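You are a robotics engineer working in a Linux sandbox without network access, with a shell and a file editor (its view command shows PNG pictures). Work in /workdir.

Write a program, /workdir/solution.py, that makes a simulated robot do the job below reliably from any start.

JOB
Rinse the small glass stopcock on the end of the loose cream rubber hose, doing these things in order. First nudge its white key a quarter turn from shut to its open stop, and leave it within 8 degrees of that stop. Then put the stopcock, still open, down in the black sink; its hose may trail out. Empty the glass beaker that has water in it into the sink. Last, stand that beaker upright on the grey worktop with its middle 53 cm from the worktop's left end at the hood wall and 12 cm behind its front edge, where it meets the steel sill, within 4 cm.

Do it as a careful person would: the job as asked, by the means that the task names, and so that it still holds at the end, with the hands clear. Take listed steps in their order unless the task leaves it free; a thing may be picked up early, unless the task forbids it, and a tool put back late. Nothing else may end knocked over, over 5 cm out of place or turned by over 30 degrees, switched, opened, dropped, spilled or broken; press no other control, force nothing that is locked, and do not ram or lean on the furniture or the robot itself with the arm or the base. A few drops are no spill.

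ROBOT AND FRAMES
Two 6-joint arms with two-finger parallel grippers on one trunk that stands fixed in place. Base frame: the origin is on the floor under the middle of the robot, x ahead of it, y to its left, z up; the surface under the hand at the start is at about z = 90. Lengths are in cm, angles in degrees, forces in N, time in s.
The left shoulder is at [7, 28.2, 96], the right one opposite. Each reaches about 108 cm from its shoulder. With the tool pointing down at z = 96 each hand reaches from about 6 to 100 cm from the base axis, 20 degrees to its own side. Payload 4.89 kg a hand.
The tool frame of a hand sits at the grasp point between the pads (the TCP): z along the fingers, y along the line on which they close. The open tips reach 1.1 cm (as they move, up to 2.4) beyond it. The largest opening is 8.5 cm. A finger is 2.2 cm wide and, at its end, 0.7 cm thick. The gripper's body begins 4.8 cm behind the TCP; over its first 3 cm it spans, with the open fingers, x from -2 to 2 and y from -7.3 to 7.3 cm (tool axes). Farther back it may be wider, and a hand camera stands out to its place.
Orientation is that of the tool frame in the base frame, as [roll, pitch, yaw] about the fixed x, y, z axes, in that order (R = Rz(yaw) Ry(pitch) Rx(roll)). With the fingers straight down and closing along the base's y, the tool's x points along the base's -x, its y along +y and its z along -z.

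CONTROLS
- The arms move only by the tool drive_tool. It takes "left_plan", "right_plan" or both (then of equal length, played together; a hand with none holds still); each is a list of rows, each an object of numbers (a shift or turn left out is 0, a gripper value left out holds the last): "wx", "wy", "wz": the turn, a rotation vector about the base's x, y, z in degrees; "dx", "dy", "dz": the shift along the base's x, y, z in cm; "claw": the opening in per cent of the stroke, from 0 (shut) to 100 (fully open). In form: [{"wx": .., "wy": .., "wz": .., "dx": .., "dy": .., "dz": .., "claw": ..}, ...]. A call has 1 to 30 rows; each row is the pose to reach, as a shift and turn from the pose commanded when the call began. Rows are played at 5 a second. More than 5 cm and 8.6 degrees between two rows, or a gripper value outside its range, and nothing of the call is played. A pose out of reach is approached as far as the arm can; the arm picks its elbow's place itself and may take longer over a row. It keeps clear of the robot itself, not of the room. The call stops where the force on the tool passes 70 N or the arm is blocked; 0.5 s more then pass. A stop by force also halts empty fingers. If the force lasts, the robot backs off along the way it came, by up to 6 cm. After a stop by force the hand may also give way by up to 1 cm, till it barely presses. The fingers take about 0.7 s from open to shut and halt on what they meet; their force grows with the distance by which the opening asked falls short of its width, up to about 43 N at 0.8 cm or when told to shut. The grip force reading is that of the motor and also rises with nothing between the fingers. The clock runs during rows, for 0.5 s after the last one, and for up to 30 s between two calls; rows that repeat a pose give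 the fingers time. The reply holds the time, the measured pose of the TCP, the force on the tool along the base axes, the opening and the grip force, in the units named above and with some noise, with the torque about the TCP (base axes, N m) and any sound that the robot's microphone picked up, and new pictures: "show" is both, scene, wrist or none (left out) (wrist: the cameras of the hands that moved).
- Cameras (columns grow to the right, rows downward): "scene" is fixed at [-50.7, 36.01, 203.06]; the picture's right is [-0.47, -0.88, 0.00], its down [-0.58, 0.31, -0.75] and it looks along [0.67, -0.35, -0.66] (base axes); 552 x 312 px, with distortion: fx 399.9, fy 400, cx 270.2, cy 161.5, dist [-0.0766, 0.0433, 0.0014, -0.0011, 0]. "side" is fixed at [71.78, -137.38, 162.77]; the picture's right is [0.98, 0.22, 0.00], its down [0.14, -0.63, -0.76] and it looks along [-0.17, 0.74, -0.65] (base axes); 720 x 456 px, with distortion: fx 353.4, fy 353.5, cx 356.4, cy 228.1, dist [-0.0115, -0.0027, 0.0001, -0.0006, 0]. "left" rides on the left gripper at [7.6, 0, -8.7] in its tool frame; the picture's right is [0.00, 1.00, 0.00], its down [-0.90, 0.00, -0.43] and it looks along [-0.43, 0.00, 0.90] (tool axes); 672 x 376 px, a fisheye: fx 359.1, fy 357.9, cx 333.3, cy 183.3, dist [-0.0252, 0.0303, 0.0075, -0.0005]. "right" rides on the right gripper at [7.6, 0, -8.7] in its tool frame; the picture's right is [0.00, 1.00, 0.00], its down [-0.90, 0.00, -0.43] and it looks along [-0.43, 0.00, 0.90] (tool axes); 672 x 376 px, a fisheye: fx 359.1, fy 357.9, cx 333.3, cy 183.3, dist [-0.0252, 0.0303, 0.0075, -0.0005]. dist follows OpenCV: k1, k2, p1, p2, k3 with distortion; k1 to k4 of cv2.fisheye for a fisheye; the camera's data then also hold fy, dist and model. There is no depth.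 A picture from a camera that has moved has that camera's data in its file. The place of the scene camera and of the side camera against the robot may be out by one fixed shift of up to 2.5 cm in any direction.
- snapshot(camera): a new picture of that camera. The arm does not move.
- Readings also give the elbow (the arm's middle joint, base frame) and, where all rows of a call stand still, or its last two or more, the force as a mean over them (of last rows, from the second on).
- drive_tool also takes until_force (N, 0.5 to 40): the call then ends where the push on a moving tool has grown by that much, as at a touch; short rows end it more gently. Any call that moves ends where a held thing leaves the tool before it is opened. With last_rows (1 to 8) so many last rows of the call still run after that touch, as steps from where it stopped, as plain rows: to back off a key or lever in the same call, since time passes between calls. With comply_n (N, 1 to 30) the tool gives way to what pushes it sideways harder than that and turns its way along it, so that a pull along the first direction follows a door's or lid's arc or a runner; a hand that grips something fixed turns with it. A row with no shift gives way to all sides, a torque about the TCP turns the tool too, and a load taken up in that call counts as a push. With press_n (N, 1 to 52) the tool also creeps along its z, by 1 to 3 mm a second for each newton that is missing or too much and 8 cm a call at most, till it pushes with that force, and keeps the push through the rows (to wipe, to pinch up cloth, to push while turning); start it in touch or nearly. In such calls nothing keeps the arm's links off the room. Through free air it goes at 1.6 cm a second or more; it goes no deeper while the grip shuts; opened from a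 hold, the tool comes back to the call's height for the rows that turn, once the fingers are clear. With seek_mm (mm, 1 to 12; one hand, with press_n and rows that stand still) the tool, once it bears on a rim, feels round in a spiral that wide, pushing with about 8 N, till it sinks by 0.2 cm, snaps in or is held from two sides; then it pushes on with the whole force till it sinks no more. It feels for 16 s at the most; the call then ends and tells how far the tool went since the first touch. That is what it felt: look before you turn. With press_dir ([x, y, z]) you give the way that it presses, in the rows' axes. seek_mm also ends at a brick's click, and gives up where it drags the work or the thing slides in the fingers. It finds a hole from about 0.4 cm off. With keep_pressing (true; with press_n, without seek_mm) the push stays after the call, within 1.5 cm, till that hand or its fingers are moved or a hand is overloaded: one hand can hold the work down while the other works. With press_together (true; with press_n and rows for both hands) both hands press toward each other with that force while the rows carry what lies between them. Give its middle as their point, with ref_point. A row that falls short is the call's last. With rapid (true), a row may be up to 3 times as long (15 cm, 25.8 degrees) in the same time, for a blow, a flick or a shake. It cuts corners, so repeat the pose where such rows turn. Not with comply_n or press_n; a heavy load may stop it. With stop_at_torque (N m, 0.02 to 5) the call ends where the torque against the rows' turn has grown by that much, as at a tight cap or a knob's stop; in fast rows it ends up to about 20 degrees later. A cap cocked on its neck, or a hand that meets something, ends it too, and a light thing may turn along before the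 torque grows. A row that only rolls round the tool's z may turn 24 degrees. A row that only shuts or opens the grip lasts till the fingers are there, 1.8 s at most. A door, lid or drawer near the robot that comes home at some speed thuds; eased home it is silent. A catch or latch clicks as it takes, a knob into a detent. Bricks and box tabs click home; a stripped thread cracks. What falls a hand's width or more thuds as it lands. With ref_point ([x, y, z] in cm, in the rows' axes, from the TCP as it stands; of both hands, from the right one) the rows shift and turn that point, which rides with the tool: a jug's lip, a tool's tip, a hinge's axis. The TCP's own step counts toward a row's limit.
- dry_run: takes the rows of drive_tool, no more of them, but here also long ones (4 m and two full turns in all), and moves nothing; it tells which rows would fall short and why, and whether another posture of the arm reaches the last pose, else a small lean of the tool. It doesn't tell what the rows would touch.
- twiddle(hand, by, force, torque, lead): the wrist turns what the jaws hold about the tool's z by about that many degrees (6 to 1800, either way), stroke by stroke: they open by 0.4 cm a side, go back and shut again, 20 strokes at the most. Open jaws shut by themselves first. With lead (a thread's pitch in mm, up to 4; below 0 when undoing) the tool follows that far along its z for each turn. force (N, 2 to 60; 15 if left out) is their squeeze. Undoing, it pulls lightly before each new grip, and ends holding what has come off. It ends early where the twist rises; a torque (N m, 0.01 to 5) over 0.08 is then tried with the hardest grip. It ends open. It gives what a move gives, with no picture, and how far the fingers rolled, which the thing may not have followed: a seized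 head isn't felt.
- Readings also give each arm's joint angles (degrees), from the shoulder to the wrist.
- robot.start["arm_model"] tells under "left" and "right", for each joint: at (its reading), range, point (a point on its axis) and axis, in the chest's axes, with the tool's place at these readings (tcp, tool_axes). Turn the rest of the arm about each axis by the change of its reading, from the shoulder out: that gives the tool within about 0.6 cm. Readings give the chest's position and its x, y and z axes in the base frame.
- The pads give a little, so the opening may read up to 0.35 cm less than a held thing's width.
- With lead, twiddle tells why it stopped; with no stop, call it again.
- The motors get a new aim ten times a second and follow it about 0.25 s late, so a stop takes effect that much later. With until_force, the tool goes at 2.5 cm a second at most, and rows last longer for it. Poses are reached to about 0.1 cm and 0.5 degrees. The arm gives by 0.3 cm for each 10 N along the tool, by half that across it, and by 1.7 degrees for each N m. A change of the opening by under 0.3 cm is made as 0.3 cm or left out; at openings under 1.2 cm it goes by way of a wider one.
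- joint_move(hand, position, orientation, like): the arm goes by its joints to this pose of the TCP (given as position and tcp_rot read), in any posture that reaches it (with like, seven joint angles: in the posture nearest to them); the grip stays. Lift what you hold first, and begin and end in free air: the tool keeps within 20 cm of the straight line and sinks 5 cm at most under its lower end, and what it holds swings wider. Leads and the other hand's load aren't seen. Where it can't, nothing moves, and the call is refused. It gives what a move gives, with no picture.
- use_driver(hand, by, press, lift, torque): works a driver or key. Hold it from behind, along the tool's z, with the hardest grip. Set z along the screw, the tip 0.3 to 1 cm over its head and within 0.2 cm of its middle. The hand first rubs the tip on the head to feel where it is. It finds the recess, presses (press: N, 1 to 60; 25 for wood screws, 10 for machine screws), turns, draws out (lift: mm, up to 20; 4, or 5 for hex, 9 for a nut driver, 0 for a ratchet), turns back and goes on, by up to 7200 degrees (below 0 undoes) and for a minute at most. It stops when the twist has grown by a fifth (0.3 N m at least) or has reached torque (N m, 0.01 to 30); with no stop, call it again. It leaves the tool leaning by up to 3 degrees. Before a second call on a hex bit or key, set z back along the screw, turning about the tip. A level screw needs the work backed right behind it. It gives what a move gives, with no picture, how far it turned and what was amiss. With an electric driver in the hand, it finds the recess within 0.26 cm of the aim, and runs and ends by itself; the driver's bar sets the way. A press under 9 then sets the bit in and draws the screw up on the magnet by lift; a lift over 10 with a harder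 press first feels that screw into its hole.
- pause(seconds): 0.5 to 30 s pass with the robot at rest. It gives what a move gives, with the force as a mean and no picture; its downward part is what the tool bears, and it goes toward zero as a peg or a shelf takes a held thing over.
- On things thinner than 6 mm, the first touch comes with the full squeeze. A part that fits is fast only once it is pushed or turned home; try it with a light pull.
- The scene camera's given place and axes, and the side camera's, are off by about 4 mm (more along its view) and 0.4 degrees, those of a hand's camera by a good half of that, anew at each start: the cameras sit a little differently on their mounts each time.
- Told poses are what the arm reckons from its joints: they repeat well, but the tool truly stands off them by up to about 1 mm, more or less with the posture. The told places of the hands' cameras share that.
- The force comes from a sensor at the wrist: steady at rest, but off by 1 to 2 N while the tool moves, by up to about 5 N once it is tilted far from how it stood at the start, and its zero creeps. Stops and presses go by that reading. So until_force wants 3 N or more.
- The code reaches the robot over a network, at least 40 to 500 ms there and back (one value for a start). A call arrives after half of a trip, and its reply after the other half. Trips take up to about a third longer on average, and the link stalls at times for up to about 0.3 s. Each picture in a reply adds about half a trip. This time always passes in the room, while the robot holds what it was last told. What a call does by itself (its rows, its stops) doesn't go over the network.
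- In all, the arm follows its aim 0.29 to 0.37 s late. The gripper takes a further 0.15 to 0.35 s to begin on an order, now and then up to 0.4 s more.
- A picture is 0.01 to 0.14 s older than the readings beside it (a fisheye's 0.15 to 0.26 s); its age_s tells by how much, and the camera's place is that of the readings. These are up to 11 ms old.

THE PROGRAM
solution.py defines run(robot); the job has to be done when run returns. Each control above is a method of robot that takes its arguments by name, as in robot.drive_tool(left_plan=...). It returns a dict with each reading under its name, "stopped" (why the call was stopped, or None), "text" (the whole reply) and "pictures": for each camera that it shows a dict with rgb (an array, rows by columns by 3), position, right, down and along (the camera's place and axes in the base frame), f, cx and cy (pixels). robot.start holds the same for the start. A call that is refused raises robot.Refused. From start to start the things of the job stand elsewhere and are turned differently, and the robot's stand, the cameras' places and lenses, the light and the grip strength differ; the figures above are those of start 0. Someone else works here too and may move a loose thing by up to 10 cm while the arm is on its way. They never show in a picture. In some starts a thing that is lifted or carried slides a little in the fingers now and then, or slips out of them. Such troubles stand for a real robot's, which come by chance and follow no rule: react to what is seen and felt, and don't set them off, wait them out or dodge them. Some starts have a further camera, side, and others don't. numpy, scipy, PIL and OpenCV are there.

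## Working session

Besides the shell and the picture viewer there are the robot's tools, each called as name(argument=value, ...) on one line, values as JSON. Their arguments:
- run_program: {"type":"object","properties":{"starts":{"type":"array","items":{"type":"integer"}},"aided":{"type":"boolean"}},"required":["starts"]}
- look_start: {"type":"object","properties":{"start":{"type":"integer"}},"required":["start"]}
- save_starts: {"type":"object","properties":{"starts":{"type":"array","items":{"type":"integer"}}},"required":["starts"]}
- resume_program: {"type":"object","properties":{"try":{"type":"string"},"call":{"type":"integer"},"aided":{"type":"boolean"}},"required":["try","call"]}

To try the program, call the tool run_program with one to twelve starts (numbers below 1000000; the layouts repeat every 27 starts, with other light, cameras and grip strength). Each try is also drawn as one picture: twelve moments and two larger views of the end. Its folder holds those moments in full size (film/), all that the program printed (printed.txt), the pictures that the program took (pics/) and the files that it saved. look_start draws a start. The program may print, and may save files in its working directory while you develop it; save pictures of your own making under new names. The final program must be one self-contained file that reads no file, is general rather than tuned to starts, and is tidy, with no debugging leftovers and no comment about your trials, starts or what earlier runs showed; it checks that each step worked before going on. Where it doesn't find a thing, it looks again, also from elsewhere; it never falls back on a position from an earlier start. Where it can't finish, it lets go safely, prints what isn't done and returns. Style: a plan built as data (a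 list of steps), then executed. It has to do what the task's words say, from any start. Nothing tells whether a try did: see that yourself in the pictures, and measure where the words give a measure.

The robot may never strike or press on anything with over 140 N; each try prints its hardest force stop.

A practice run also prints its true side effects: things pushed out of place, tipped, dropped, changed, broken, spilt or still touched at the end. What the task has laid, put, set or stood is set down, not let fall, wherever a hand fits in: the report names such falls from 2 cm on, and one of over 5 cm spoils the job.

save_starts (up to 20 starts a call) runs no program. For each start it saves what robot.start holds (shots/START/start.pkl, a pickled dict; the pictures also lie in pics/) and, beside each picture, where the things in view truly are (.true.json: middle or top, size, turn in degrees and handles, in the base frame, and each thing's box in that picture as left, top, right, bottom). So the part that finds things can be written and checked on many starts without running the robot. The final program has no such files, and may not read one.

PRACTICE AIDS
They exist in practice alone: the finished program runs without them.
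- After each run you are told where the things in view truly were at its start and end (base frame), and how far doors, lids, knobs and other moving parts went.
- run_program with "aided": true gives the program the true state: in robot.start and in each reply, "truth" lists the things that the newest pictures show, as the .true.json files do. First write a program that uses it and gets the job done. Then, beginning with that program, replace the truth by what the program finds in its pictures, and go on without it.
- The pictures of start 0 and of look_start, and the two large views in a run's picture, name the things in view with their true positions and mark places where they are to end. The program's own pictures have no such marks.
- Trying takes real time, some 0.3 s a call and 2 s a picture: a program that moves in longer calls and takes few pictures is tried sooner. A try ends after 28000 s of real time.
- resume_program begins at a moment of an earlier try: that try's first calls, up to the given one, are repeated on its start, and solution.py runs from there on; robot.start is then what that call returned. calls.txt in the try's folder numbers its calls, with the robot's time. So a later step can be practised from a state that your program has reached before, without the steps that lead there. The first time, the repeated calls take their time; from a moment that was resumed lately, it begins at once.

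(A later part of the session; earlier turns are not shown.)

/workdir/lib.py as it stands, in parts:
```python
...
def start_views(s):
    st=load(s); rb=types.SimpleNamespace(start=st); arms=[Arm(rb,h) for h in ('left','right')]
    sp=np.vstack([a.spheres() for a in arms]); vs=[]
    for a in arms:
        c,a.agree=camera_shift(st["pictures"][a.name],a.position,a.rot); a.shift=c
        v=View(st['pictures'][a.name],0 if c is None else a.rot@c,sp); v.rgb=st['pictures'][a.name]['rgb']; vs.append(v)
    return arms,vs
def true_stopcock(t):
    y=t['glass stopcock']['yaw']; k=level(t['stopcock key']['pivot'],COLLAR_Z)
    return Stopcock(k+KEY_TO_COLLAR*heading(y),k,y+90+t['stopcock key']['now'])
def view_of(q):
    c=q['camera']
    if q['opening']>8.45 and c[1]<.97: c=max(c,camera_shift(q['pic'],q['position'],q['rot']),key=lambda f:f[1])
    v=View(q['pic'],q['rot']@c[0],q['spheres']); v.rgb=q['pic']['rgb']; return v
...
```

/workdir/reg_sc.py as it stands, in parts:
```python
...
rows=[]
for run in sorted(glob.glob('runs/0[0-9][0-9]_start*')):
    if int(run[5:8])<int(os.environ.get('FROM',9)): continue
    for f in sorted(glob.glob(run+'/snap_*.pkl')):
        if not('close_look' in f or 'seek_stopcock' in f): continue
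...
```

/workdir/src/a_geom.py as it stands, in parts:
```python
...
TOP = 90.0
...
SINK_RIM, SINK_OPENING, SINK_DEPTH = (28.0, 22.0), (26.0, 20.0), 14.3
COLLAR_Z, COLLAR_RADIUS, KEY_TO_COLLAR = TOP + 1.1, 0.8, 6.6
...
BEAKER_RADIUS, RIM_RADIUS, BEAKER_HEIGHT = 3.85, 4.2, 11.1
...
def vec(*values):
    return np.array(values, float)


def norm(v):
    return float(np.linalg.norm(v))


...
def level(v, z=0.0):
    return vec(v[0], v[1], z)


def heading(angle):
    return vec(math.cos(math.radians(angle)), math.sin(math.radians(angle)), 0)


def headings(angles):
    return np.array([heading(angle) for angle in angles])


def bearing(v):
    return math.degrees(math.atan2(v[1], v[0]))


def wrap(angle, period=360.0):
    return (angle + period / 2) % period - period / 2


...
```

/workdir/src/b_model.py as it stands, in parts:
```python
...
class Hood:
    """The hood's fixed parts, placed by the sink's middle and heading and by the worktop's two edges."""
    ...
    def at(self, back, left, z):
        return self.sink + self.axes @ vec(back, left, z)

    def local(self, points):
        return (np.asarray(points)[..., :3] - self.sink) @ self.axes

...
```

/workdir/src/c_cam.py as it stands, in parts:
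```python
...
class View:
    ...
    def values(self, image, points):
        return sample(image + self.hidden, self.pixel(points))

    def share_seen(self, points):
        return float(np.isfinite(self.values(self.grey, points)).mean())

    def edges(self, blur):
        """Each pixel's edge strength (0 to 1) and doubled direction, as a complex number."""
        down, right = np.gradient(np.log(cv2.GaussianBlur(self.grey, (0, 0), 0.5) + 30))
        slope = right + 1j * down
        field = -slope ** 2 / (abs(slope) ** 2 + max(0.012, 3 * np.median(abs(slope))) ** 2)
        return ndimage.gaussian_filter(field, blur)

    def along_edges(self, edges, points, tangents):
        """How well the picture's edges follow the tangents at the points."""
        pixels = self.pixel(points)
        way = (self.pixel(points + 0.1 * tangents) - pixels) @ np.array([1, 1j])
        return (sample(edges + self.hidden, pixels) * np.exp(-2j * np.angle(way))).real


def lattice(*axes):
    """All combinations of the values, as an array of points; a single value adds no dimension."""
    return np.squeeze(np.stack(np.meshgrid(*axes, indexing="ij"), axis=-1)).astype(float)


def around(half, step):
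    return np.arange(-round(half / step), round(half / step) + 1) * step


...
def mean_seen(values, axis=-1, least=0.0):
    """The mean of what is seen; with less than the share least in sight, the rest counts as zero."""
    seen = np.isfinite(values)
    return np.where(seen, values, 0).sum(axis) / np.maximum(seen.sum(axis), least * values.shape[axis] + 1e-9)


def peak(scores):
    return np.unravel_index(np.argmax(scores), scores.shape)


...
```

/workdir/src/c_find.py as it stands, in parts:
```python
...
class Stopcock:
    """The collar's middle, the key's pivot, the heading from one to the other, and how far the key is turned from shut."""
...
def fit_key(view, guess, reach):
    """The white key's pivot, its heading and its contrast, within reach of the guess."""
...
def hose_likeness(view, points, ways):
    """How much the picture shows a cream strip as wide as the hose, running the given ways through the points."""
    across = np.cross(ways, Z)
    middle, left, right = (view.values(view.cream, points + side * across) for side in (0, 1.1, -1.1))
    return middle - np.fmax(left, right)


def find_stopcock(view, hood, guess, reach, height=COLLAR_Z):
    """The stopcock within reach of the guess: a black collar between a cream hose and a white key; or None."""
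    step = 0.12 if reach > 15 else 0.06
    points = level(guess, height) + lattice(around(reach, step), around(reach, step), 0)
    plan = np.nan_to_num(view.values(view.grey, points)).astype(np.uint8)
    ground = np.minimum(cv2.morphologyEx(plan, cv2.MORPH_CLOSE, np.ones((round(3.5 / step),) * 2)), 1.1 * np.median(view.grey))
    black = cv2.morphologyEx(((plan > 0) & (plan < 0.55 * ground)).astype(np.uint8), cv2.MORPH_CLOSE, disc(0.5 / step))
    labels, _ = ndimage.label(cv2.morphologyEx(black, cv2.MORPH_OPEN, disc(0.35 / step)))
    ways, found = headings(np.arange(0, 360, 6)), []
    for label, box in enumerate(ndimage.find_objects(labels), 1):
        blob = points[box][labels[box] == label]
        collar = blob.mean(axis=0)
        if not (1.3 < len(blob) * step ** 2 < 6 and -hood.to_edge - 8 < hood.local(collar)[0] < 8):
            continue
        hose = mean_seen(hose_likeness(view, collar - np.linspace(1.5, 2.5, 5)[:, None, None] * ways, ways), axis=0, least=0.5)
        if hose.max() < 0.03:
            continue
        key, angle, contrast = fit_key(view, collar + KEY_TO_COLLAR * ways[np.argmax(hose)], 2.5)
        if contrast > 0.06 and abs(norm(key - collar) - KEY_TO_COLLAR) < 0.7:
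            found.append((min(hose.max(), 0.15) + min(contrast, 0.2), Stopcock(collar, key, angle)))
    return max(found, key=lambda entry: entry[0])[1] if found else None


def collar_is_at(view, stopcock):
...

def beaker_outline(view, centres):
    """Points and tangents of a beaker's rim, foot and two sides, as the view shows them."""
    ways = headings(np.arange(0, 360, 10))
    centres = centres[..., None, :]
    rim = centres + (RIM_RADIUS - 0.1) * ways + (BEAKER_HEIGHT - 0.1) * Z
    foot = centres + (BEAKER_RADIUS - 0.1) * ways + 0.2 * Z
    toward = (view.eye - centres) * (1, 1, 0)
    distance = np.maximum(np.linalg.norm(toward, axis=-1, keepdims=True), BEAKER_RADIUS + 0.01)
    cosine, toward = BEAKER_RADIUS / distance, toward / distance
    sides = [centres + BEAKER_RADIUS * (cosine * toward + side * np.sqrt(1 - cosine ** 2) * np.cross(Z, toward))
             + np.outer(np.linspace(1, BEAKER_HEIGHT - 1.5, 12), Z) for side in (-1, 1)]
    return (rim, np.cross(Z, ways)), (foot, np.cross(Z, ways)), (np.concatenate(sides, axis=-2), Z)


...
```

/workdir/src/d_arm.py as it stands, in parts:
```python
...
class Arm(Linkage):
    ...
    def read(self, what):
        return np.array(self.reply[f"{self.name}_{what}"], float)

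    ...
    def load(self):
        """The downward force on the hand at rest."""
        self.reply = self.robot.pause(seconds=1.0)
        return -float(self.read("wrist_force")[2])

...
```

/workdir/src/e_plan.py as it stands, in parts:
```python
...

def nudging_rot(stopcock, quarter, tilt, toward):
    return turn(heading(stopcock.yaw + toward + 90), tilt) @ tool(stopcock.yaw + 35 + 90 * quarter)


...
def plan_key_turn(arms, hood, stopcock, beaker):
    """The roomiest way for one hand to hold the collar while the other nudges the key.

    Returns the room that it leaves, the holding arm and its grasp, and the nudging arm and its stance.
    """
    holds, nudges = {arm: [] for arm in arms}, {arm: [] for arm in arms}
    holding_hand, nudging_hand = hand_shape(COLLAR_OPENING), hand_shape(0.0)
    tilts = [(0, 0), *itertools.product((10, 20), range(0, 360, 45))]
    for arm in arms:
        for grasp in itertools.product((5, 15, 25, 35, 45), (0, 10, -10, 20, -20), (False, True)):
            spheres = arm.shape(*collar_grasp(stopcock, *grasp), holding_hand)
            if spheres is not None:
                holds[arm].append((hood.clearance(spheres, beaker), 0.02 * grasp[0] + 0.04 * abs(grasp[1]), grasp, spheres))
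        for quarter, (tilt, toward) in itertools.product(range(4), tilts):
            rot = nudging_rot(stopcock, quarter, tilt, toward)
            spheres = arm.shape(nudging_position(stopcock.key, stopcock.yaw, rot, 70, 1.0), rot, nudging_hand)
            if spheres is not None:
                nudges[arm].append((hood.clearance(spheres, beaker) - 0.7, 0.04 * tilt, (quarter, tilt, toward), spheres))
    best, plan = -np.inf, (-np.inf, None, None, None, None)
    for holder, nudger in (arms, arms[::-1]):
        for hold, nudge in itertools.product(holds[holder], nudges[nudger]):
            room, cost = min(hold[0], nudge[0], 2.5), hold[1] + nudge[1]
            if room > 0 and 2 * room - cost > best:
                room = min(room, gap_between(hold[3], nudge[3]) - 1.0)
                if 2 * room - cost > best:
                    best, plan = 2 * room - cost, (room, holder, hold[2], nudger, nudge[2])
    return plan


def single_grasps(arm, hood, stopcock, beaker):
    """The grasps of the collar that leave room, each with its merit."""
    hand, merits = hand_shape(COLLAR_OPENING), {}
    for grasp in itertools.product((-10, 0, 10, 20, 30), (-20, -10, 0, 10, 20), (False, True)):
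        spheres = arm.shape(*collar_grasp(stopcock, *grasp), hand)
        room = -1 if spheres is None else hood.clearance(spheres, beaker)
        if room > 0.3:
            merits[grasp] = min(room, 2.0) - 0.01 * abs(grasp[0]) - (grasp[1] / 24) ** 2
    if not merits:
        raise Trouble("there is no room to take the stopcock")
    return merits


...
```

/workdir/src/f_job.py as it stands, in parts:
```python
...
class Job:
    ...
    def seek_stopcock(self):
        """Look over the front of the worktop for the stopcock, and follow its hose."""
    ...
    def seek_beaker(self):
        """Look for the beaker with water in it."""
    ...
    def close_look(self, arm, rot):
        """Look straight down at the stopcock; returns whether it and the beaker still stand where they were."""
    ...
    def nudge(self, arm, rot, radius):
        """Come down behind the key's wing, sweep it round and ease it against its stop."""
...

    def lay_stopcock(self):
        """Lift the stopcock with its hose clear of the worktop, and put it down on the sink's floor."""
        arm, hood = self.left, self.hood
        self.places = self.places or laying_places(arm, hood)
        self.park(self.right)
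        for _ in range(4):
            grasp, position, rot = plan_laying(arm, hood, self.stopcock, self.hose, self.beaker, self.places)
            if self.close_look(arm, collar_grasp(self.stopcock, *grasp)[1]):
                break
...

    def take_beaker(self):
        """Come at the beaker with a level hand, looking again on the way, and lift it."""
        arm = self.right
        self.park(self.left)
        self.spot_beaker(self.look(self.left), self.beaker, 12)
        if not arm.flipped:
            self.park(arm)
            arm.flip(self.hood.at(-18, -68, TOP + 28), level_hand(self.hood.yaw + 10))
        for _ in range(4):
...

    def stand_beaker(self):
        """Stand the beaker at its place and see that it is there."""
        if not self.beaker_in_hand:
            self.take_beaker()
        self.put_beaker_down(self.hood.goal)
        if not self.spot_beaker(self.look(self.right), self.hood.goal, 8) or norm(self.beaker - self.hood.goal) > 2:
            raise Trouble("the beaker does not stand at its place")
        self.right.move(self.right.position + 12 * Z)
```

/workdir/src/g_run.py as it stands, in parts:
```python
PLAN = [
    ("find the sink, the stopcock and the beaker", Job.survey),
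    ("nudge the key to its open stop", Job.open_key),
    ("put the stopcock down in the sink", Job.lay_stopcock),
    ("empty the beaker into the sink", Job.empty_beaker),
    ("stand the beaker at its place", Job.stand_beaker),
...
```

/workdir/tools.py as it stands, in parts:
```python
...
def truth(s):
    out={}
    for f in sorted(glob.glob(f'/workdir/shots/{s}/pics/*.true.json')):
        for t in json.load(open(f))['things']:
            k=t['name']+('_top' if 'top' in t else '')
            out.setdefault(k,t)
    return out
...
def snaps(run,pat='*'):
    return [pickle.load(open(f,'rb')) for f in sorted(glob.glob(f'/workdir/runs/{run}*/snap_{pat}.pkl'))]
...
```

View /workdir/v/a.png

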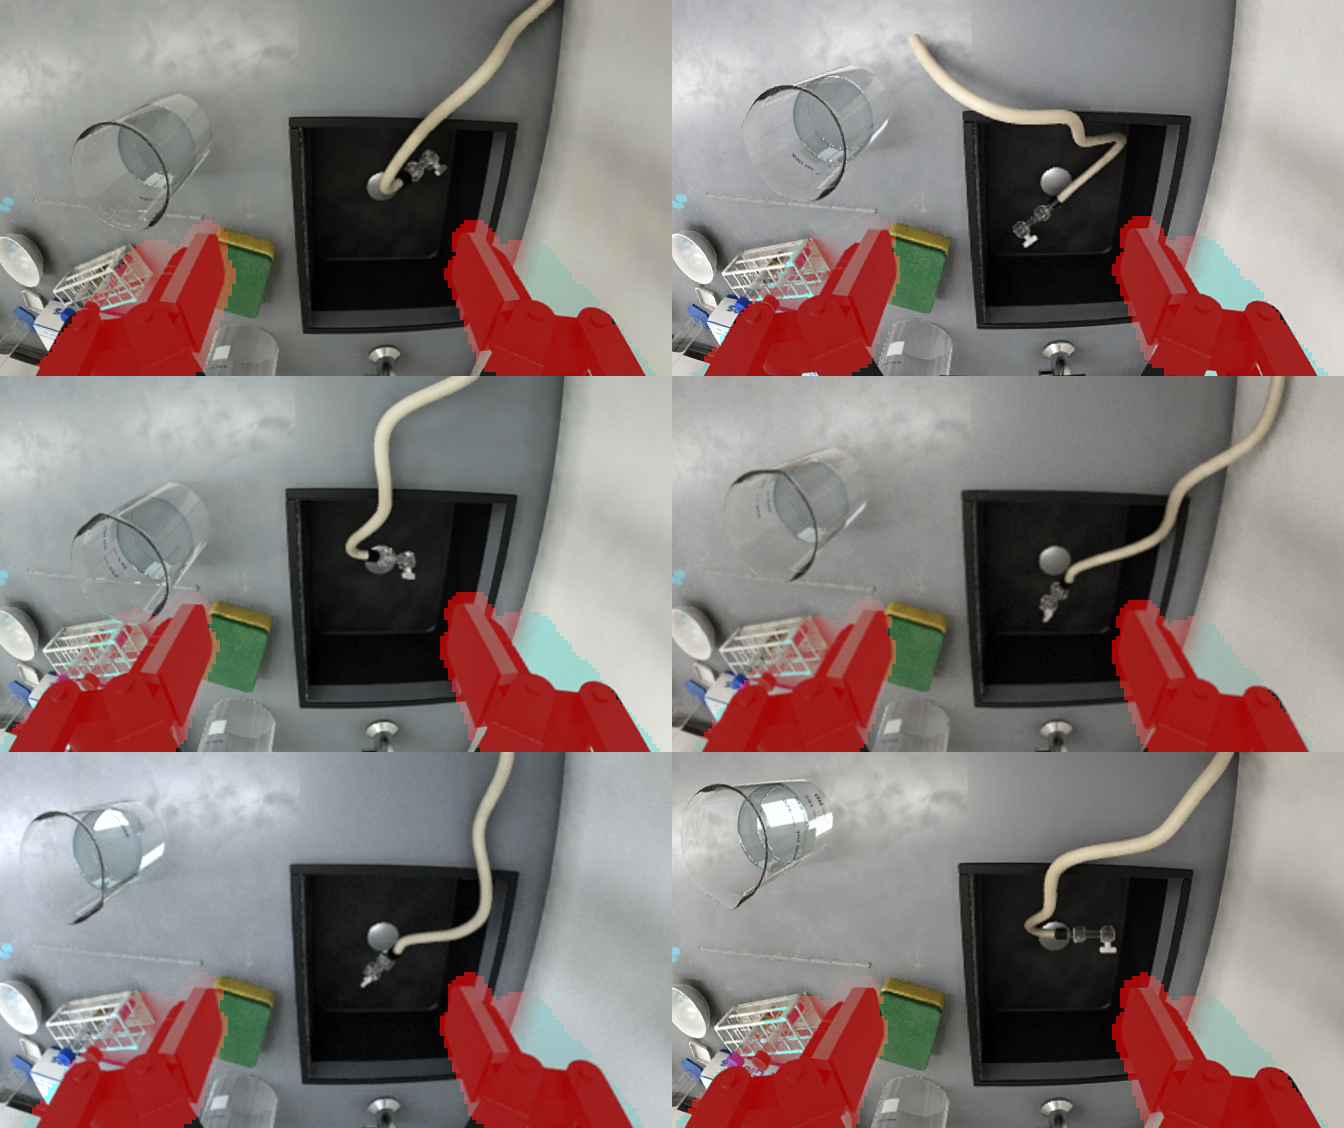

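```bash
cd /workdir; python - <<'E'
p='src/e_plan.py'; s=open(p).read()
s=s.replace('''def nudging_rot(''','''def collar_grasps(pitches):
    """The grasps (pitch, lean, reverse) whose pads reach past the collar's middle."""
    return [(pitch, lean, reverse) for pitch, lean, reverse in itertools.product(pitches, (0, 10, -10, 20, -20), (False, True))
            if abs(pitch) + 2 * abs(lean) <= 40]


def nudging_rot(''',1)
s=s.replace("itertools.product((5, 15, 25, 35, 45), (0, 10, -10, 20, -20), (False, True))","collar_grasps(range(10, 41, 5))")
s=s.replace("itertools.product((-10, 0, 10, 20, 30), (-20, -10, 0, 10, 20), (False, True))","collar_grasps(range(-10, 31, 10))")
open(p,'w').write(s)
E
python - <<'E'
from lib import *
for s in range(27):
    t=truth(s); T=true_stopcock(t); arms,vs=start_views(s)
    hood=Hood(vec(*t['cup sink_top']['top']),0,32.7,14.7); bk=level(t['tall beaker']['centre'],90)
    t0=time.time(); r=plan_key_turn(arms,hood,T,bk)
    print(s,round(r[0],1),r[1] and r[1].name,r[2],r[4],'yaw',round(T.yaw),'c',hood.local(T.collar)[:2].round(),'b-c',(bk-T.collar)[:2].round(),round(time.time()-t0,1))
E
grep -h plan_laying runs/010*/log.txt
```

```text
0 -2.4 left (10, -10, True) (0, 20, 0) yaw -125 c [-16. -33.] b-c [ 3. 10.] 0.1
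1 0.5 left (20, 10, True) (1, 20, 90) yaw -87 c [-13. -38.] b-c [-2. 16.] 0.4
2 2.5 right (30, 0, False) (2, 10, 0) yaw -9 c [-28. -43.] b-c [12. 19.] 0.6
3 2.5 right (30, 0, False) (2, 10, 0) yaw 143 c [-27. -59.] b-c [13. 38.] 0.5
4 2.5 left (30, 0, False) (2, 10, 0) yaw -158 c [-17. -39.] b-c [-2. 15.] 0.4
5 2.5 right (30, 0, False) (2, 10, 0) yaw 98 c [-10. -48.] b-c [-3. 24.] 0.7
6 2.5 right (30, 0, False) (2, 10, 0) yaw 90 c [-12. -62.] b-c [-5. 35.] 0.6
7 1.8 left (40, 0, False) (0, 10, 315) yaw 5 c [-17. -36.] b-c [-2. 11.] 0.2
8 1.2 left (15, -10, False) (0, 20, 0) yaw 157 c [-12. -48.] b-c [-2. 24.] 0.5
9 2.5 left (30, 0, False) (2, 10, 0) yaw -96 c [-13. -53.] b-c [-5. 28.] 0.5
10 2.4 left (40, 0, False) (2, 10, 270) yaw 34 c [-14. -38.] b-c [ 1. 15.] 0.3
11 2.5 left (30, 0, False) (2, 10, 0) yaw -41 c [-25. -59.] b-c [11. 35.] 0.3
12 2.5 left (30, 0, False) (2, 10, 0) yaw -68 c [-25. -33.] b-c [12.  8.] 0.3
13 1.0 left (30, 0, True) (2, 20, 0) yaw 169 c [-12. -43.] b-c [-3. 22.] 0.5
14 2.4 right (40, 0, False) (2, 0, 0) yaw -47 c [-19. -59.] b-c [-1. 35.] 0.4
15 0.9 right (10, -10, False) (2, 20, 0) yaw 113 c [-10. -60.] b-c [-1. 39.] 0.3
16 1.7 left (35, 0, True) (2, 20, 0) yaw -176 c [-15. -32.] b-c [-3.  9.] 0.1
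17 2.4 left (40, 0, False) (2, 0, 0) yaw -5 c [-28. -35.] b-c [15. 14.] 0.6
18 0.6 left (15, 10, True) (2, 20, 90) yaw 165 c [-11. -36.] b-c [ 0. 13.] 0.5
19 -1.3 left (15, -10, True) (0, 20, 0) yaw -84 c [-14. -35.] b-c [-6. 10.] 0.2
20 2.5 left (30, 0, False) (2, 10, 0) yaw -59 c [-21. -48.] b-c [ 3. 23.] 0.5
21 2.5 right (30, 0, False) (2, 10, 0) yaw -25 c [-30. -49.] b-c [13. 27.] 0.6
22 2.5 left (30, 0, False) (2, 10, 0) yaw 3 c [-32. -56.] b-c [14. 33.] 0.4
23 2.5 right (30, 0, False) (2, 10, 0) yaw 36 c [-28. -46.] b-c [10. 23.] 0.5
24 2.5 right (30, 0, False) (2, 10, 0) yaw 119 c [-19. -48.] b-c [ 3. 23.] 0.6
25 2.4 left (20, -10, False) (2, 20, 0) yaw -126 c [-20. -41.] b-c [ 1. 14.] 0.4
26 2.5 left (30, 0, False) (2, 10, 0) yaw -106 c [-16. -52.] b-c [ 5. 29.] 0.4
    plan_laying ((10, 0, True), [60.83, 42.76, 78.36], [180.0, -10.0, 60.0])
    plan_laying ((10, 0, True), [61.06, 42.56, 78.36], [180.0, -10.0, 60.0])
    plan_laying ((20, 0, True), [65.3, 39.48, 78.41], [-169.0, -20.0, 41.0])
    plan_laying ((0, 20, False), [74.43, 32.31, 78.73], [160.0, 0.0, 135.0])
    plan_laying ((0, 10, True), [61.13, 39.33, 78.35], [-160.0, 0.0, -15.0])
    plan_laying ((0, 20, True), [70.64, 45.24, 78.73], [-160.0, 0.0, -15.0])
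    plan_laying ((0, 10, True), [66.0, 39.66, 78.35], [-160.0, 0.0, -15.0])
    plan_laying ((10, 0, True), [65.58, 38.59, 78.34], [-170.0, -10.0, 43.0])
```

```bash
cd /workdir; sed -i 's/if abs(pitch) + 2 \* abs(lean) <= 40\]/if abs(pitch) + 3 * abs(lean) <= 65]/; s/collar_grasps(range(10, 41, 5))/collar_grasps(range(10, 46, 5))/' src/e_plan.py
python - <<'E'
from lib import *
for s in range(27):
    t=truth(s); T=true_stopcock(t); arms,vs=start_views(s)
    hood=Hood(vec(*t['cup sink_top']['top']),0,32.7,14.7); bk=level(t['tall beaker']['centre'],90)
    r=plan_key_turn(arms,hood,T,bk)
    if r[0]<2: print(s,round(r[0],1),r[1] and r[1].name,r[2],r[4],'yaw',round(T.yaw),'c',hood.local(T.collar)[:2].round(),'b-c',(bk-T.collar)[:2].round())
    if r[0]<1.1:
        for reach in (5,10):
            print('   ',reach,[(y,round(plan_key_turn(arms,hood,Stopcock(T.collar+reach*heading(y),T.key+reach*heading(y),0),bk)[0],1)) for y in range(135,316,45)])
E
grep -h plan_key_turn runs/010_start{82,99,96}/log.txt
```

```text
0 -2.4 left (10, -10, True) (0, 20, 0) yaw -125 c [-16. -33.] b-c [ 3. 10.]
    5 [(135, -inf), (180, 0.1), (225, 0.6), (270, 2.1), (315, 2.4)]
    10 [(135, 1.0), (180, 1.7), (225, 2.3), (270, 2.5), (315, 1.9)]
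1 0.5 left (20, 10, True) (1, 20, 90) yaw -87 c [-13. -38.] b-c [-2. 16.]
    5 [(135, 0.5), (180, 1.7), (225, 2.3), (270, 2.5), (315, 2.2)]
    10 [(135, 1.0), (180, 2.5), (225, 2.5), (270, 2.5), (315, 1.7)]
8 1.6 right (30, -10, True) (2, 20, 0) yaw 157 c [-12. -48.] b-c [-2. 24.]
13 1.2 left (30, -10, True) (2, 20, 0) yaw 169 c [-12. -43.] b-c [-3. 22.]
15 0.9 right (10, -10, False) (2, 20, 0) yaw 113 c [-10. -60.] b-c [-1. 39.]
    5 [(135, 2.5), (180, 2.5), (225, 2.5), (270, 0.9), (315, -2.4)]
    10 [(135, 2.5), (180, 2.5), (225, 2.5), (270, -inf), (315, -inf)]
16 2.0 left (35, -10, True) (2, 20, 0) yaw -176 c [-15. -32.] b-c [-3.  9.]
18 0.6 left (15, 10, True) (2, 20, 90) yaw 165 c [-11. -36.] b-c [ 0. 13.]
    5 [(135, 1.9), (180, 2.5), (225, 2.3), (270, 0.6), (315, -1.7)]
    10 [(135, -inf), (180, 2.5), (225, 2.5), (270, 0.6), (315, -inf)]
19 -1.3 left (15, -10, True) (0, 20, 0) yaw -84 c [-14. -35.] b-c [-6. 10.]
    5 [(135, -inf), (180, -inf), (225, -0.6), (270, 0.9), (315, 2.2)]
    10 [(135, -inf), (180, 0.6), (225, 1.4), (270, 2.4), (315, 2.0)]
    plan_key_turn (1.06, 'left', (15, 20, True), (2, 10, 90))
    plan_key_turn (1.32, 'left', (15, 20, True), (2, 20, 45))
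    plan_key_turn (2.24, 'right', (35, -20, True), (1, 20, 0))
```

```bash
cd /workdir; for s in 82 99 96; do grep -E 'open_key|nudge' runs/010_start$s/log.txt | grep -E 'grasp_collar|nudge|view_key TRUE' | cut -c1-125 | sed 's/open_key.//'| sed -n '3,4p;8,9p;12p'; echo; done; grep -E 'open_key' runs/010_start106/log.txt | grep -E 'nudge|TRUE' | cut -c1-135
```

```text
c20 t29.2 grasp_collar l [58.91, -4.3, 93.24] F [-1.9, 1.3, 0.8] o 1.67 
c23 snap 7 right view_key TRUE key [60.1, -11.3, 92.2] 0.0 yaw -87.0 tilt 0 bk [58.1, 11.3, 95.6]
c27 t44.8 nudge r [61.51, -10.8, 95.41] F [3.2, -0.3, 0.4] o 0.0 
c28 t45.7 nudge r [61.94, -10.83, 95.42] F [-0.2, -0.2, -0.1] o 0.0 

c20 t27.8 grasp_collar l [57.5, 2.99, 93.28] F [0.7, -0.3, 0.2] o 1.67 
c23 snap 7 right view_key TRUE key [50.3, 3.9, 92.3] 0.0 yaw 166.0 tilt 1 bk [56.9, 15.7, 95.6]
c27 t42.4 nudge r [49.97, 2.32, 95.08] F [0.5, -3.9, 0.7] o 0.0 
c28 t43.3 nudge r [49.87, 1.83, 95.1] F [0.8, -0.8, 0.0] o 0.0 

c20 t29.2 grasp_collar r [58.33, -23.6, 93.22] F [1.8, -0.4, 1.2] o 1.68 
c23 snap 7 left view_key TRUE key [55.9, -15.9, 92.2] 0.0 yaw 113.0 tilt 0 bk [57.4, 17.5, 95.6]
c27 t45.8 nudge l [54.78, -16.78, 95.49] F [-2.0, -2.2, 0.5] o 0.0 
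c28 t46.9 nudge l [54.3, -16.98, 95.47] F [0.0, -0.1, 0.8] o 0.0 

c13 snap 4 left open_key.close_look TRUE key [39.3, -3.0, 92.2] 0.0 yaw -126.0 tilt 0 bk [44.0, 16.7, 95.6]
c15 snap 5 right open_key.close_look TRUE key [39.3, -3.0, 92.2] 0.0 yaw -126.0 tilt 0 bk [44.0, 16.7, 95.6]
c18 snap 6 left open_key.grasp_collar TRUE key [39.3, -3.0, 92.2] 0.0 yaw -126.0 tilt 0 bk [44.0, 16.7, 95.6]
c23 snap 7 right open_key.view_key TRUE key [39.3, -3.0, 92.2] 0.0 yaw -125.0 tilt 0 bk [44.0, 16.7, 95.6]
c24 t38.5 open_key.nudge r [39.53, -5.76, 97.33] F [0.8, -0.4, 0.2] o 0.0 
c25 t40.7 open_key.nudge r [39.52, -5.79, 95.33] F [0.9, -0.6, 0.9] o 0.0 
c26 t44.1 open_key.nudge r [40.22, -4.09, 95.27] F [1.9, -0.7, -0.1] o 0.0 
c27 t46.7 open_key.nudge r [39.94, -3.91, 95.31] F [3.7, -1.7, 0.4] o 0.0 
c28 t47.8 open_key.nudge r [40.39, -4.21, 95.31] F [0.9, -0.3, -0.1] o 0.0 
c29 t48.8 open_key.nudge r [40.43, -4.21, 98.3] F [0.6, -0.6, 0.0] o 0.0 
c32 snap 8 right open_key.view_key TRUE key [39.1, -2.9, 92.2] 86.8 yaw -127.0 tilt 0 bk [44.0, 16.7, 95.6]
```

```bash
cd /workdir; sed -i 's/if abs(pitch) + 3 \* abs(lean) <= 65\]/if abs(pitch) + 3 * abs(lean) <= 75]/' src/e_plan.py
for r in runs/009* runs/010*; do grep -E ' empty_beaker r ' $r/log.txt | sed 's/.*F \[[^,]*, [^,]*, //; s/\] o / /' | awk 'NR==2{a=$1} END{if(NR)printf "%s->%s o%s; ",a,$1,$2}'; done; echo
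cat > reg_bk.py <<'E'
from lib import *
import os
def scores(view,centres,edges):
    return np.array([mean_seen(view.along_edges(edges,*part),least=0.6) for part in beaker_outline(view,centres)])
W=vec(.5,.2,.3); out=[]
for run in sorted(glob.glob('runs/0[0-9][0-9]_start*')):
    if int(run[5:8])<9: continue
    for f in sorted(glob.glob(run+'/snap_*.pkl')):
        if not any(t in f for t in('close_look','seek_','take_beaker','stand_beaker','lay_stop','survey')): continue
        q=pickle.load(open(f,'rb')); k=q['known']
        if 'tall beaker' not in k: continue
        b=level(k['tall beaker']['centre'],90); v=view_of(q)
        seen=v.share_seen(np.vstack([p[0] for p in beaker_outline(v,b)]))
        sharp=v.edges(1.0)
        C=b+lattice(around(1,.05),around(1,.05),0); S=scores(v,C,sharp); i=peak(np.tensordot(W,S,1)); true=S[(slice(None),*i)]; err=norm(C[i]-b)
        C=b+lattice(around(14,.2),around(14,.2),0); S=scores(v,C,sharp); T=np.tensordot(W,S,1); T[np.linalg.norm(C-b,axis=-1)<2.5]=-1; j=peak(T)
        out.append(dict(f=f,tag=q['tag'].split('.')[-1],seen=seen,true=true,err=err,false=S[(slice(None),*j)],off=C[j]-b,b=b,at=C[i],dist=norm(v.eye-b)))
pickle.dump(out,open('/tmp/bk.pkl','wb'))
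for tag in sorted({o['tag'] for o in out}):
    a=[o for o in out if o['tag']==tag]; g=[o for o in a if o['seen']>.6]
    pc=lambda x:np.percentile(x,[0,10,50,90,100]).round(2) if len(x) else None
    print(tag,len(a),len(g),'true',pc([W@o['true'] for o in g]),'false',pc([W@o['false'] for o in a]),'err',pc([o['err'] for o in g]))
E
time python - < reg_bk.py
```

```text
-3.1->-1.3 o7.85; -5.0->-2.9 o7.88; -1.2->0.6 o7.87; -5.0->-3.5 o7.71; -3.0->-1.7 o8.01; -3.1->-1.1 o7.72; -2.8->-0.7 o7.96; -1.9->0.7 o7.96; -2.7->-0.8 o7.92; -4.8->-2.7 o7.77; 
close_look 51 11 true [0.27 0.34 0.49 0.54 0.54] false [0.   0.01 0.19 0.29 0.38] err [0.21 0.22 0.25 0.49 0.6 ]
lay_stopcock 30 10 true [0.4  0.41 0.45 0.5  0.55] false [0.   0.04 0.1  0.32 0.36] err [0.05 0.11 0.2  0.34 0.36]
seek_beaker 12 12 true [0.42 0.46 0.52 0.55 0.56] false [0.24 0.28 0.32 0.37 0.38] err [0.07 0.1  0.27 0.35 0.63]
seek_stopcock 23 23 true [0.31 0.39 0.45 0.48 0.51] false [0.18 0.21 0.25 0.27 0.29] err [0.15 0.2  0.25 0.64 0.83]
stand_beaker 10 10 true [0.35 0.36 0.38 0.45 0.55] false [0.21 0.22 0.25 0.31 0.35] err [0.18 0.18 0.35 0.46 0.52]
survey 12 12 true [0.32 0.37 0.44 0.48 0.5 ] false [0.25 0.3  0.37 0.41 0.43] err [0.21 0.27 0.32 0.64 0.69]
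take_beaker 40 40 true [0.41 0.42 0.48 0.52 0.55] false [0.22 0.23 0.27 0.32 0.35] err [0.   0.05 0.25 0.43 0.59]
real	1m16.846s
user	1m11.157s
sys	0m5.817s
```

```bash
cd /workdir; python - <<'E'
from lib import *
out=pickle.load(open('/tmp/bk.pkl','rb'))
def feats(v,c,sharp):
    parts=beaker_outline(v,c); f=[mean_seen(v.along_edges(sharp,*p),least=.6) for p in parts]
    ways=headings(np.arange(0,360,10)); tang=np.cross(Z,ways)
    water=max(mean_seen(v.along_edges(sharp,c+3.6*ways+h*Z,tang),least=.6) for h in np.arange(2,8,.1))
    r,g,b=cv2.GaussianBlur(np.asarray(v.rgb,np.float32),(0,0),1.3).transpose(2,0,1)
    aq=(np.minimum(g,b)-r)/(g+r+40); aq2=(g-r)/(g+r+40)
    ins=np.vstack([c+rr*ways+2.5*Z for rr in(1,2,3)]); outs=np.vstack([c+rr*ways+2.5*Z for rr in(6,7.5)])
    t=[np.nanmedian(v.values(a,ins))-np.nanmedian(v.values(a,outs)) for a in(aq,aq2)]
    rim=v.along_edges(sharp,*parts[0]); q=np.nanpercentile(rim,30) if np.isfinite(rim).any() else 0
    return [*f,water,*t,q]
import warnings; warnings.simplefilter('ignore')
T,F=[],[]
for o in out:
    q=pickle.load(open(o['f'],'rb')); v=view_of(q); sharp=v.edges(1.0)
    if o['seen']>.6: T.append(feats(v,o['at'],sharp)+[o['tag']=='stand_beaker'])
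    if vec(.5,.2,.3)@o['false']>.27: F.append(feats(v,o['b']+o['off'],sharp)+[0])
T,F=np.nan_to_num(T),np.nan_to_num(F); pickle.dump((T,F),open('/tmp/tf.pkl','wb'))
for i,n in enumerate('rim foot sides water aq aq2 q30'.split()):
    pc=lambda x:np.percentile(x,[0,5,25,50,75,95,100]).round(3)
    print(n,'full',pc(T[T[:,-1]==0,i]),'\n    empty',pc(T[T[:,-1]==1,i]),'\n    false',pc(F[:,i]))
E
```

```text
rim full [-0.187 -0.069 -0.021 -0.007  0.002  0.063  0.103] 
    empty [-0.113 -0.086 -0.051 -0.029 -0.004  0.018  0.023] 
    false [0.043 0.191 0.288 0.346 0.394 0.483 0.611]
foot full [-0.137 -0.014 -0.001  0.001  0.015  0.088  0.22 ] 
    empty [-0.    -0.     0.     0.     0.     0.001  0.002] 
    false [-0.075  0.004  0.077  0.151  0.195  0.259  0.382]
sides full [-0.293 -0.126 -0.009  0.     0.006  0.145  0.34 ] 
    empty [-0.002 -0.001  0.     0.     0.     0.     0.   ] 
    false [0.061 0.114 0.296 0.396 0.553 0.706 0.799]
water full [-0.108  0.     0.005  0.013  0.028  0.149  0.251] 
    empty [0.002 0.004 0.009 0.012 0.02  0.032 0.038] 
    false [0.042 0.074 0.145 0.195 0.268 0.308 0.452]
aq full [-0.004 -0.002 -0.001  0.     0.001  0.002  0.004] 
    empty [-0.002 -0.002 -0.     0.     0.     0.001  0.002] 
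    false [-0.175 -0.033 -0.005 -0.     0.002  0.007  0.016]
aq2 full [-0.004 -0.001 -0.     0.     0.001  0.001  0.003] 
    empty [-0.001 -0.001  0.     0.     0.     0.001  0.002] 
    false [-0.036 -0.011 -0.002 -0.     0.001  0.004  0.017]
q30 full [-0.286 -0.068 -0.03  -0.016 -0.008  0.     0.038] 
    empty [-0.079 -0.074 -0.055 -0.027 -0.011 -0.004 -0.001] 
    false [-0.122 -0.014  0.063  0.109  0.196  0.541  0.627]
```

```bash
cd /workdir; sed -i 's/err=norm(C\[i\]-b)/at=C[i]; err=norm(at-b)/; s/at=C\[i\],dist/at=at,dist/' reg_bk.py; python - < reg_bk.py >/dev/null; cat > reg_bk2.py <<'E'
from lib import *
out=pickle.load(open('/tmp/bk.pkl','rb'))
def feats(v,c,sharp):
    parts=beaker_outline(v,c); f=[mean_seen(v.along_edges(sharp,*p),least=.6) for p in parts]
    ways=headings(np.arange(0,360,10)); tang=np.cross(Z,ways)
    water=max(mean_seen(v.along_edges(sharp,c+3.6*ways+h*Z,tang),least=.6) for h in np.arange(2,8,.1))
    r,g,b=cv2.GaussianBlur(np.asarray(v.rgb,np.float32),(0,0),1.3).transpose(2,0,1)
    aq=(np.minimum(g,b)-r)/(g+r+40); aq2=(g-r)/(g+r+40)
    ins=np.vstack([c+rr*ways+2.5*Z for rr in(1,2,3)]); outs=np.vstack([c+rr*ways+2.5*Z for rr in(6,7.5)])
    t=[np.nanmedian(v.values(a,ins))-np.nanmedian(v.values(a,outs)) for a in(aq,aq2)]
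    nb=np.mean([vec(.5,.2,.3)@[mean_seen(v.along_edges(sharp,*p),least=.6) for p in beaker_outline(v,c+1.2*w)] for w in ways[::3]])
    return [*f,water,*t,nb]
import warnings; warnings.simplefilter('ignore')
T,F=[],[]
for o in out:
    q=pickle.load(open(o['f'],'rb')); v=view_of(q); sharp=v.edges(1.0)
    if o['seen']>.6: T.append(feats(v,o['at'],sharp)+[o['tag']=='stand_beaker'])
    if vec(.5,.2,.3)@o['false']>.27: F.append(feats(v,o['b']+o['off'],sharp)+[0])
T,F=np.nan_to_num(T),np.nan_to_num(F); pickle.dump((T,F),open('/tmp/tf.pkl','wb'))
for i,n in enumerate('rim foot sides water aq aq2 nb'.split()):
    pc=lambda x:np.percentile(x,[0,5,25,50,75,95,100]).round(3)
    print(n,'full',pc(T[T[:,-1]==0,i]),'\n    empty',pc(T[T[:,-1]==1,i]),'\n    false',pc(F[:,i]))
E
python - < reg_bk2.py
```

```text
rim full [0.183 0.382 0.467 0.509 0.569 0.621 0.706] 
    empty [0.345 0.356 0.377 0.399 0.42  0.452 0.468] 
    false [0.043 0.191 0.288 0.346 0.394 0.483 0.611]
foot full [0.034 0.056 0.135 0.181 0.234 0.283 0.507] 
    empty [0.16  0.163 0.181 0.198 0.201 0.292 0.366] 
    false [-0.075  0.004  0.077  0.151  0.195  0.259  0.382]
sides full [0.333 0.396 0.487 0.597 0.652 0.728 0.831] 
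    empty [0.37  0.396 0.456 0.501 0.546 0.751 0.811] 
    false [0.061 0.114 0.296 0.396 0.553 0.706 0.799]
water full [0.23  0.282 0.325 0.364 0.41  0.518 0.609] 
    empty [0.165 0.172 0.202 0.225 0.253 0.259 0.26 ] 
    false [0.042 0.074 0.145 0.195 0.268 0.308 0.452]
aq full [0.001 0.003 0.005 0.008 0.012 0.016 0.018] 
    empty [-0.01  -0.01  -0.008 -0.007 -0.005 -0.002 -0.002] 
    false [-0.175 -0.033 -0.005 -0.     0.002  0.007  0.016]
aq2 full [0.003 0.007 0.009 0.01  0.012 0.016 0.017] 
    empty [-0.005 -0.004 -0.004 -0.003 -0.002 -0.002 -0.001] 
    false [-0.036 -0.011 -0.002 -0.     0.001  0.004  0.017]
nb full [0.042 0.085 0.113 0.133 0.152 0.199 0.207] 
    empty [0.089 0.091 0.096 0.104 0.112 0.154 0.169] 
    false [0.044 0.085 0.106 0.142 0.165 0.195 0.222]
```

```bash
cd /workdir; python - <<'E'
import pickle,numpy as np
T,F=pickle.load(open('/tmp/tf.pkl','rb')); E=T[T[:,-1]==1]; T=T[T[:,-1]==0]
for name,f in dict(base=lambda A:A[:,:3]@[.5,.2,.3],
  tint=lambda A:A[:,:3]@[.5,.2,.3]+20*np.clip(A[:,5],0,.007),
  tint2=lambda A:A[:,:3]@[.5,.2,.3]+20*np.clip(np.minimum(A[:,4]+.002,A[:,5]),0,.007),
  both=lambda A:A[:,:4]@[.35,.1,.25,.3]+20*np.clip(A[:,5],0,.007),
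  water=lambda A:A[:,:4]@[.35,.1,.25,.3]).items():
    print(name,np.sort(f(T))[:6].round(2),np.median(f(T)).round(2),'| false',np.sort(f(F))[-6:].round(2),'| empty',np.sort(f(E))[:2].round(2))
E
```

```text
base [0.27 0.31 0.32 0.32 0.34 0.37] 0.47 | false [0.38 0.39 0.39 0.4  0.41 0.43] | empty [0.35 0.36]
tint [0.32 0.45 0.46 0.46 0.47 0.51] 0.6 | false [0.43 0.43 0.43 0.44 0.45 0.46] | empty [0.35 0.36]
tint2 [0.32 0.42 0.45 0.46 0.47 0.5 ] 0.6 | false [0.43 0.43 0.43 0.44 0.45 0.46] | empty [0.35 0.36]
both [0.35 0.46 0.46 0.47 0.47 0.5 ] 0.59 | false [0.38 0.39 0.41 0.42 0.42 0.43] | empty [0.32 0.32]
water [0.29 0.32 0.33 0.33 0.33 0.36] 0.45 | false [0.36 0.36 0.36 0.38 0.39 0.4 ] | empty [0.32 0.32]
```

```bash
cd /workdir
python - <<'E'
from lib import *
def share(v,hood):
    pts=hood.at(0,0,TOP)+lattice(around(11.5,.25),around(8.5,.25),0)@hood.axes.T
    w=v.values(v.warmth,pts)-np.median(v.warmth); g=v.values(v.grey,pts)/np.median(v.grey)
    return [round(float(np.mean((w>t)&(g>.45))),3) for t in(.03,.05,.07)]
for run in sorted(glob.glob('runs/009*')+glob.glob('runs/010*')):
    a=snaps(run[5:]+'/..','x') ; fs=sorted(glob.glob(run+'/snap_*lay_stopcock.pkl'))
    q0=pickle.load(open(sorted(glob.glob(run+'/snap_*seek_beaker.pkl'))[0],'rb')); hood=Hood(*q0['hood'])
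    q1=pickle.load(open(glob.glob(run+'/snap_01*')[0],'rb'))
    print(run[-3:],share(view_of(q1),hood),share(view_of(q0),hood),share(view_of(pickle.load(open(fs[-1],'rb'))),hood) if fs else '')
# hose direction at collar vs true axis
e=[]
for f in sorted(glob.glob('runs/01*/snap_*close_look.pkl')+glob.glob('runs/01*/snap_*seek_stopcock.pkl')):
    q=pickle.load(open(f,'rb')); T=true_stopcock(q['known']); v=view_of(q)
    if v.share_seen(np.array([T.key,T.collar,T.collar-2.5*T.along]))<1 or norm(q['position']-T.key)>45: continue
    ways=headings(np.arange(0,360,6)); h=mean_seen(hose_likeness(v,T.collar-np.linspace(1.5,2.5,5)[:,None,None]*ways,ways),axis=0,least=.5)
    e.append((wrap(6*np.argmax(h)-T.yaw),h.max()))
print(np.percentile(e,[0,10,50,90,100],axis=0).round(2).T)
E
```

```text
t36 [0.0, 0.0, 0.0] [0.0, 0.0, 0.0] [0.037, 0.028, 0.028]
t47 [0.0, 0.0, 0.0] [0.0, 0.0, 0.0] [0.024, 0.022, 0.021]
100 [0.0, 0.0, 0.0] [0.0, 0.0, 0.0] 
106 [0.0, 0.0, 0.0] [0.0, 0.0, 0.0] [0.024, 0.019, 0.018]
107 [0.0, 0.0, 0.0] [0.0, 0.0, 0.0] [0.026, 0.019, 0.017]
t81 [0.0, 0.0, 0.0] [0.0, 0.0, 0.0] [0.033, 0.024, 0.023]
t82 [0.0, 0.0, 0.0] [0.0, 0.0, 0.0] [0.034, 0.03, 0.03]
t87 [0.0, 0.0, 0.0] [0.0, 0.0, 0.0] [0.043, 0.041, 0.04]
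t92 [0.0, 0.0, 0.0] [0.0, 0.0, 0.0] [0.043, 0.036, 0.036]
t96 [0.0, 0.0, 0.0] [0.0, 0.0, 0.0] [0.038, 0.037, 0.037]
t98 [0.0, 0.0, 0.0] [0.0, 0.0, 0.0] 
t99 [0.0, 0.0, 0.0] [0.0, 0.0, 0.0] [0.02, 0.02, 0.02]
[[-6.   -0.2   5.   12.   18.  ]
 [ 0.05  0.11  0.13  0.18  0.19]]
```

```bash
cd /workdir; cp -r src /tmp/src_010; python - <<'E'
def sub(p,a,b,n=1):
    s=open(p).read(); assert a in s,(p,a[:60]); open(p,'w').write(s.replace(a,b,n))
f='src/c_find.py'
sub(f,'''def find_stopcock(view, hood, guess, reach, height=COLLAR_Z):
    """The stopcock within reach of the guess: a black collar between a cream hose and a white key; or None."""
    step = 0.12 if reach > 15 else 0.06
    points = level(guess, height)''','''def find_stopcock(view, hood, guess, reach, rolled):
    """The stopcock within reach of the guess: a black collar between a cream hose and a white key; or None.

    Where it may have rolled on to its side, the collar and the hose will do, and its key counts as open.
    """
    step = 0.12 if reach > 15 else 0.06
    points = level(guess, COLLAR_Z)''')
sub(f,'''        key, angle, contrast = fit_key(view, collar + KEY_TO_COLLAR * ways[np.argmax(hose)], 2.5)
''','''        along = ways[np.argmax(hose)]
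        key, angle, contrast = fit_key(view, collar + KEY_TO_COLLAR * along, 2.5)
''')
sub(f,'''Stopcock(collar, key, angle)))
''','''Stopcock(collar, key, angle)))
        elif rolled and hose.max() > 0.06:
            found.append((hose.max() - 1, Stopcock(collar, collar + KEY_TO_COLLAR * along, bearing(along))))
''')
s=open(f).read(); s=s[:s.index('def beaker_outline')]+'''def hose_is_in_sink(view, hood):
    points = hood.at(0, 0, TOP) + lattice(*(around(side / 2 - 1.5, 0.25) for side in SINK_OPENING), 0) @ hood.axes.T
    warm = view.values(view.warmth, points) > np.median(view.warmth) + 0.04
    return np.mean(warm & (view.values(view.grey, points) > 0.45 * np.median(view.grey))) > 0.006


def beaker_outline(view, centres):
    """Points and tangents of a beaker's rim, foot and two sides, as the view shows them."""
    ways = headings(np.arange(0, 360, 10))
    centres = centres[..., None, :]
    rim = centres + (RIM_RADIUS - 0.1) * ways + (BEAKER_HEIGHT - 0.1) * Z
    foot = centres + (BEAKER_RADIUS - 0.1) * ways + 0.2 * Z
    toward = (view.eye - centres) * (1, 1, 0)
    distance = np.maximum(np.linalg.norm(toward, axis=-1, keepdims=True), BEAKER_RADIUS + 0.01)
    cosine, toward = BEAKER_RADIUS / distance, toward / distance
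    sides = [centres + BEAKER_RADIUS * (cosine * toward + side * np.sqrt(1 - cosine ** 2) * np.cross(Z, toward))
             + np.outer(np.linspace(1, BEAKER_HEIGHT - 1.5, 12), Z) for side in (-1, 1)]
    return (rim, np.cross(Z, ways)), (foot, np.cross(Z, ways)), (np.concatenate(sides, axis=-2), Z)


def water_likeness(view, edges, centre):
    """How much a beaker here shows water: the ring of its surface, and its tint against the worktop (0 to 0.3)."""
    ways = headings(np.arange(0, 360, 10))
    rings = centre + (BEAKER_RADIUS - 0.25) * ways + np.arange(2, 8, 0.1)[:, None, None] * Z
    ring = mean_seen(view.along_edges(edges, rings, np.cross(Z, ways)), least=0.6).max()
    inside, outside = (view.values(view.aqua, centre + 2.5 * Z + np.multiply.outer(radii, ways)) for radii in ((1, 2, 3), (6, 7.5)))
    seen = np.isfinite(inside).any() and np.isfinite(outside).any()
    tint = np.nanmedian(inside) - np.nanmedian(outside) if seen else 0
    return 0.4 * min(ring, 0.4) + 20 * np.clip(tint, 0, 0.007)


def find_beaker(view, hood, guess, reach):
    """The middle of the tall beaker's foot within reach of the guess, and how sure that is; at the guess it is surer."""
    def outline_fit(edges, centres):
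        rim, foot, sides = (mean_seen(view.along_edges(edges, *part), least=0.6) for part in beaker_outline(view, centres))
        return 0.5 * rim + 0.2 * foot + 0.3 * sides

    soft, sharp = view.edges(2.5), view.edges(1.0)
    centres = level(guess, TOP) + lattice(around(reach, 0.4), around(reach, 0.4), 0)
    local = hood.local(centres)
    free = (local[..., 0] < 2) & ((abs(local[..., :2]) - np.divide(SINK_RIM, 2)).max(axis=-1) > 2)
    rough = np.where(free, outline_fit(soft, centres), -1)
    rough = np.where(rough == ndimage.maximum_filter(rough, 5), rough, -1).ravel()
    found = []
    for centre in centres.reshape(-1, 3)[np.argsort(-rough)[:6]]:
        near = centre + lattice(around(0.4, 0.04), around(0.4, 0.04), 0)
        fits = outline_fit(sharp, near)
        centre = near[peak(fits)]
        found.append((centre, fits.max() + water_likeness(view, sharp, centre) + 0.15 * (norm(level(centre - guess)) < 1.2)))
    return max(found, key=lambda entry: entry[1])

'''
open(f,'w').write(s)
sub('src/e_plan.py',"min(hold[0], nudge[0], 2.5)","min(hold[0], nudge[0], 2.0)")
sub('src/e_plan.py',"0.04 * abs(grasp[1])","0.06 * abs(grasp[1])")
E
cat > reg_bk3.py <<'E'
from lib import *
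import os
out=[]
for f in sorted(glob.glob('runs/0[0-9][0-9]_start*/snap_*.pkl')):
    if int(f[5:8])<int(os.environ.get('FROM',9)) or not any(t in f for t in('close_look','seek_b','take_beaker','stand_beaker','lay_stop','check_sink')): continue
    q=pickle.load(open(f,'rb')); k=q['known']
    if 'tall beaker' not in k: continue
    b=level(k['tall beaker']['centre'],90); v=view_of(q); hood=Hood(*q['hood']); seen=v.share_seen(np.vstack([p[0] for p in beaker_outline(v,b)]))
    rs=np.random.RandomState(len(out)); g=b+rs.uniform(3,10)*heading(rs.uniform(0,360))
    p,s=find_beaker(v,hood,g,12); out.append((q['tag'].split('.')[-1],seen,norm(p-b),s,f))
for tag in sorted({o[0] for o in out}):
    a=[o for o in out if o[0]==tag]
    print(tag,len(a),'true',np.sort([o[3] for o in a if o[2]<1.5])[:6].round(2),'false',np.sort([o[3] for o in a if o[2]>=1.5])[-5:].round(2),'missed-in-view',[(o[4][9:],round(o[3],2)) for o in a if o[2]>=1.5 and o[1]>.6])
E
time python - < reg_bk3.py
```

```text
close_look 51 true [0.46 0.58 0.67 0.68 0.7  0.71] false [0.32 0.32 0.35 0.35 0.35] missed-in-view []
lay_stopcock 30 true [0.14 0.22 0.7  0.7  0.7  0.71] false [0.18 0.24 0.27 0.4  0.43] missed-in-view []
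seek_beaker 12 true [0.66 0.71 0.75 0.76 0.77 0.8 ] false [] missed-in-view []
stand_beaker 10 true [0.44 0.44 0.44 0.46 0.46 0.47] false [] missed-in-view []
take_beaker 40 true [0.67 0.7  0.71 0.71 0.72 0.72] false [] missed-in-view []
real	0m31.700s
user	0m29.804s
sys	0m2.095s
```

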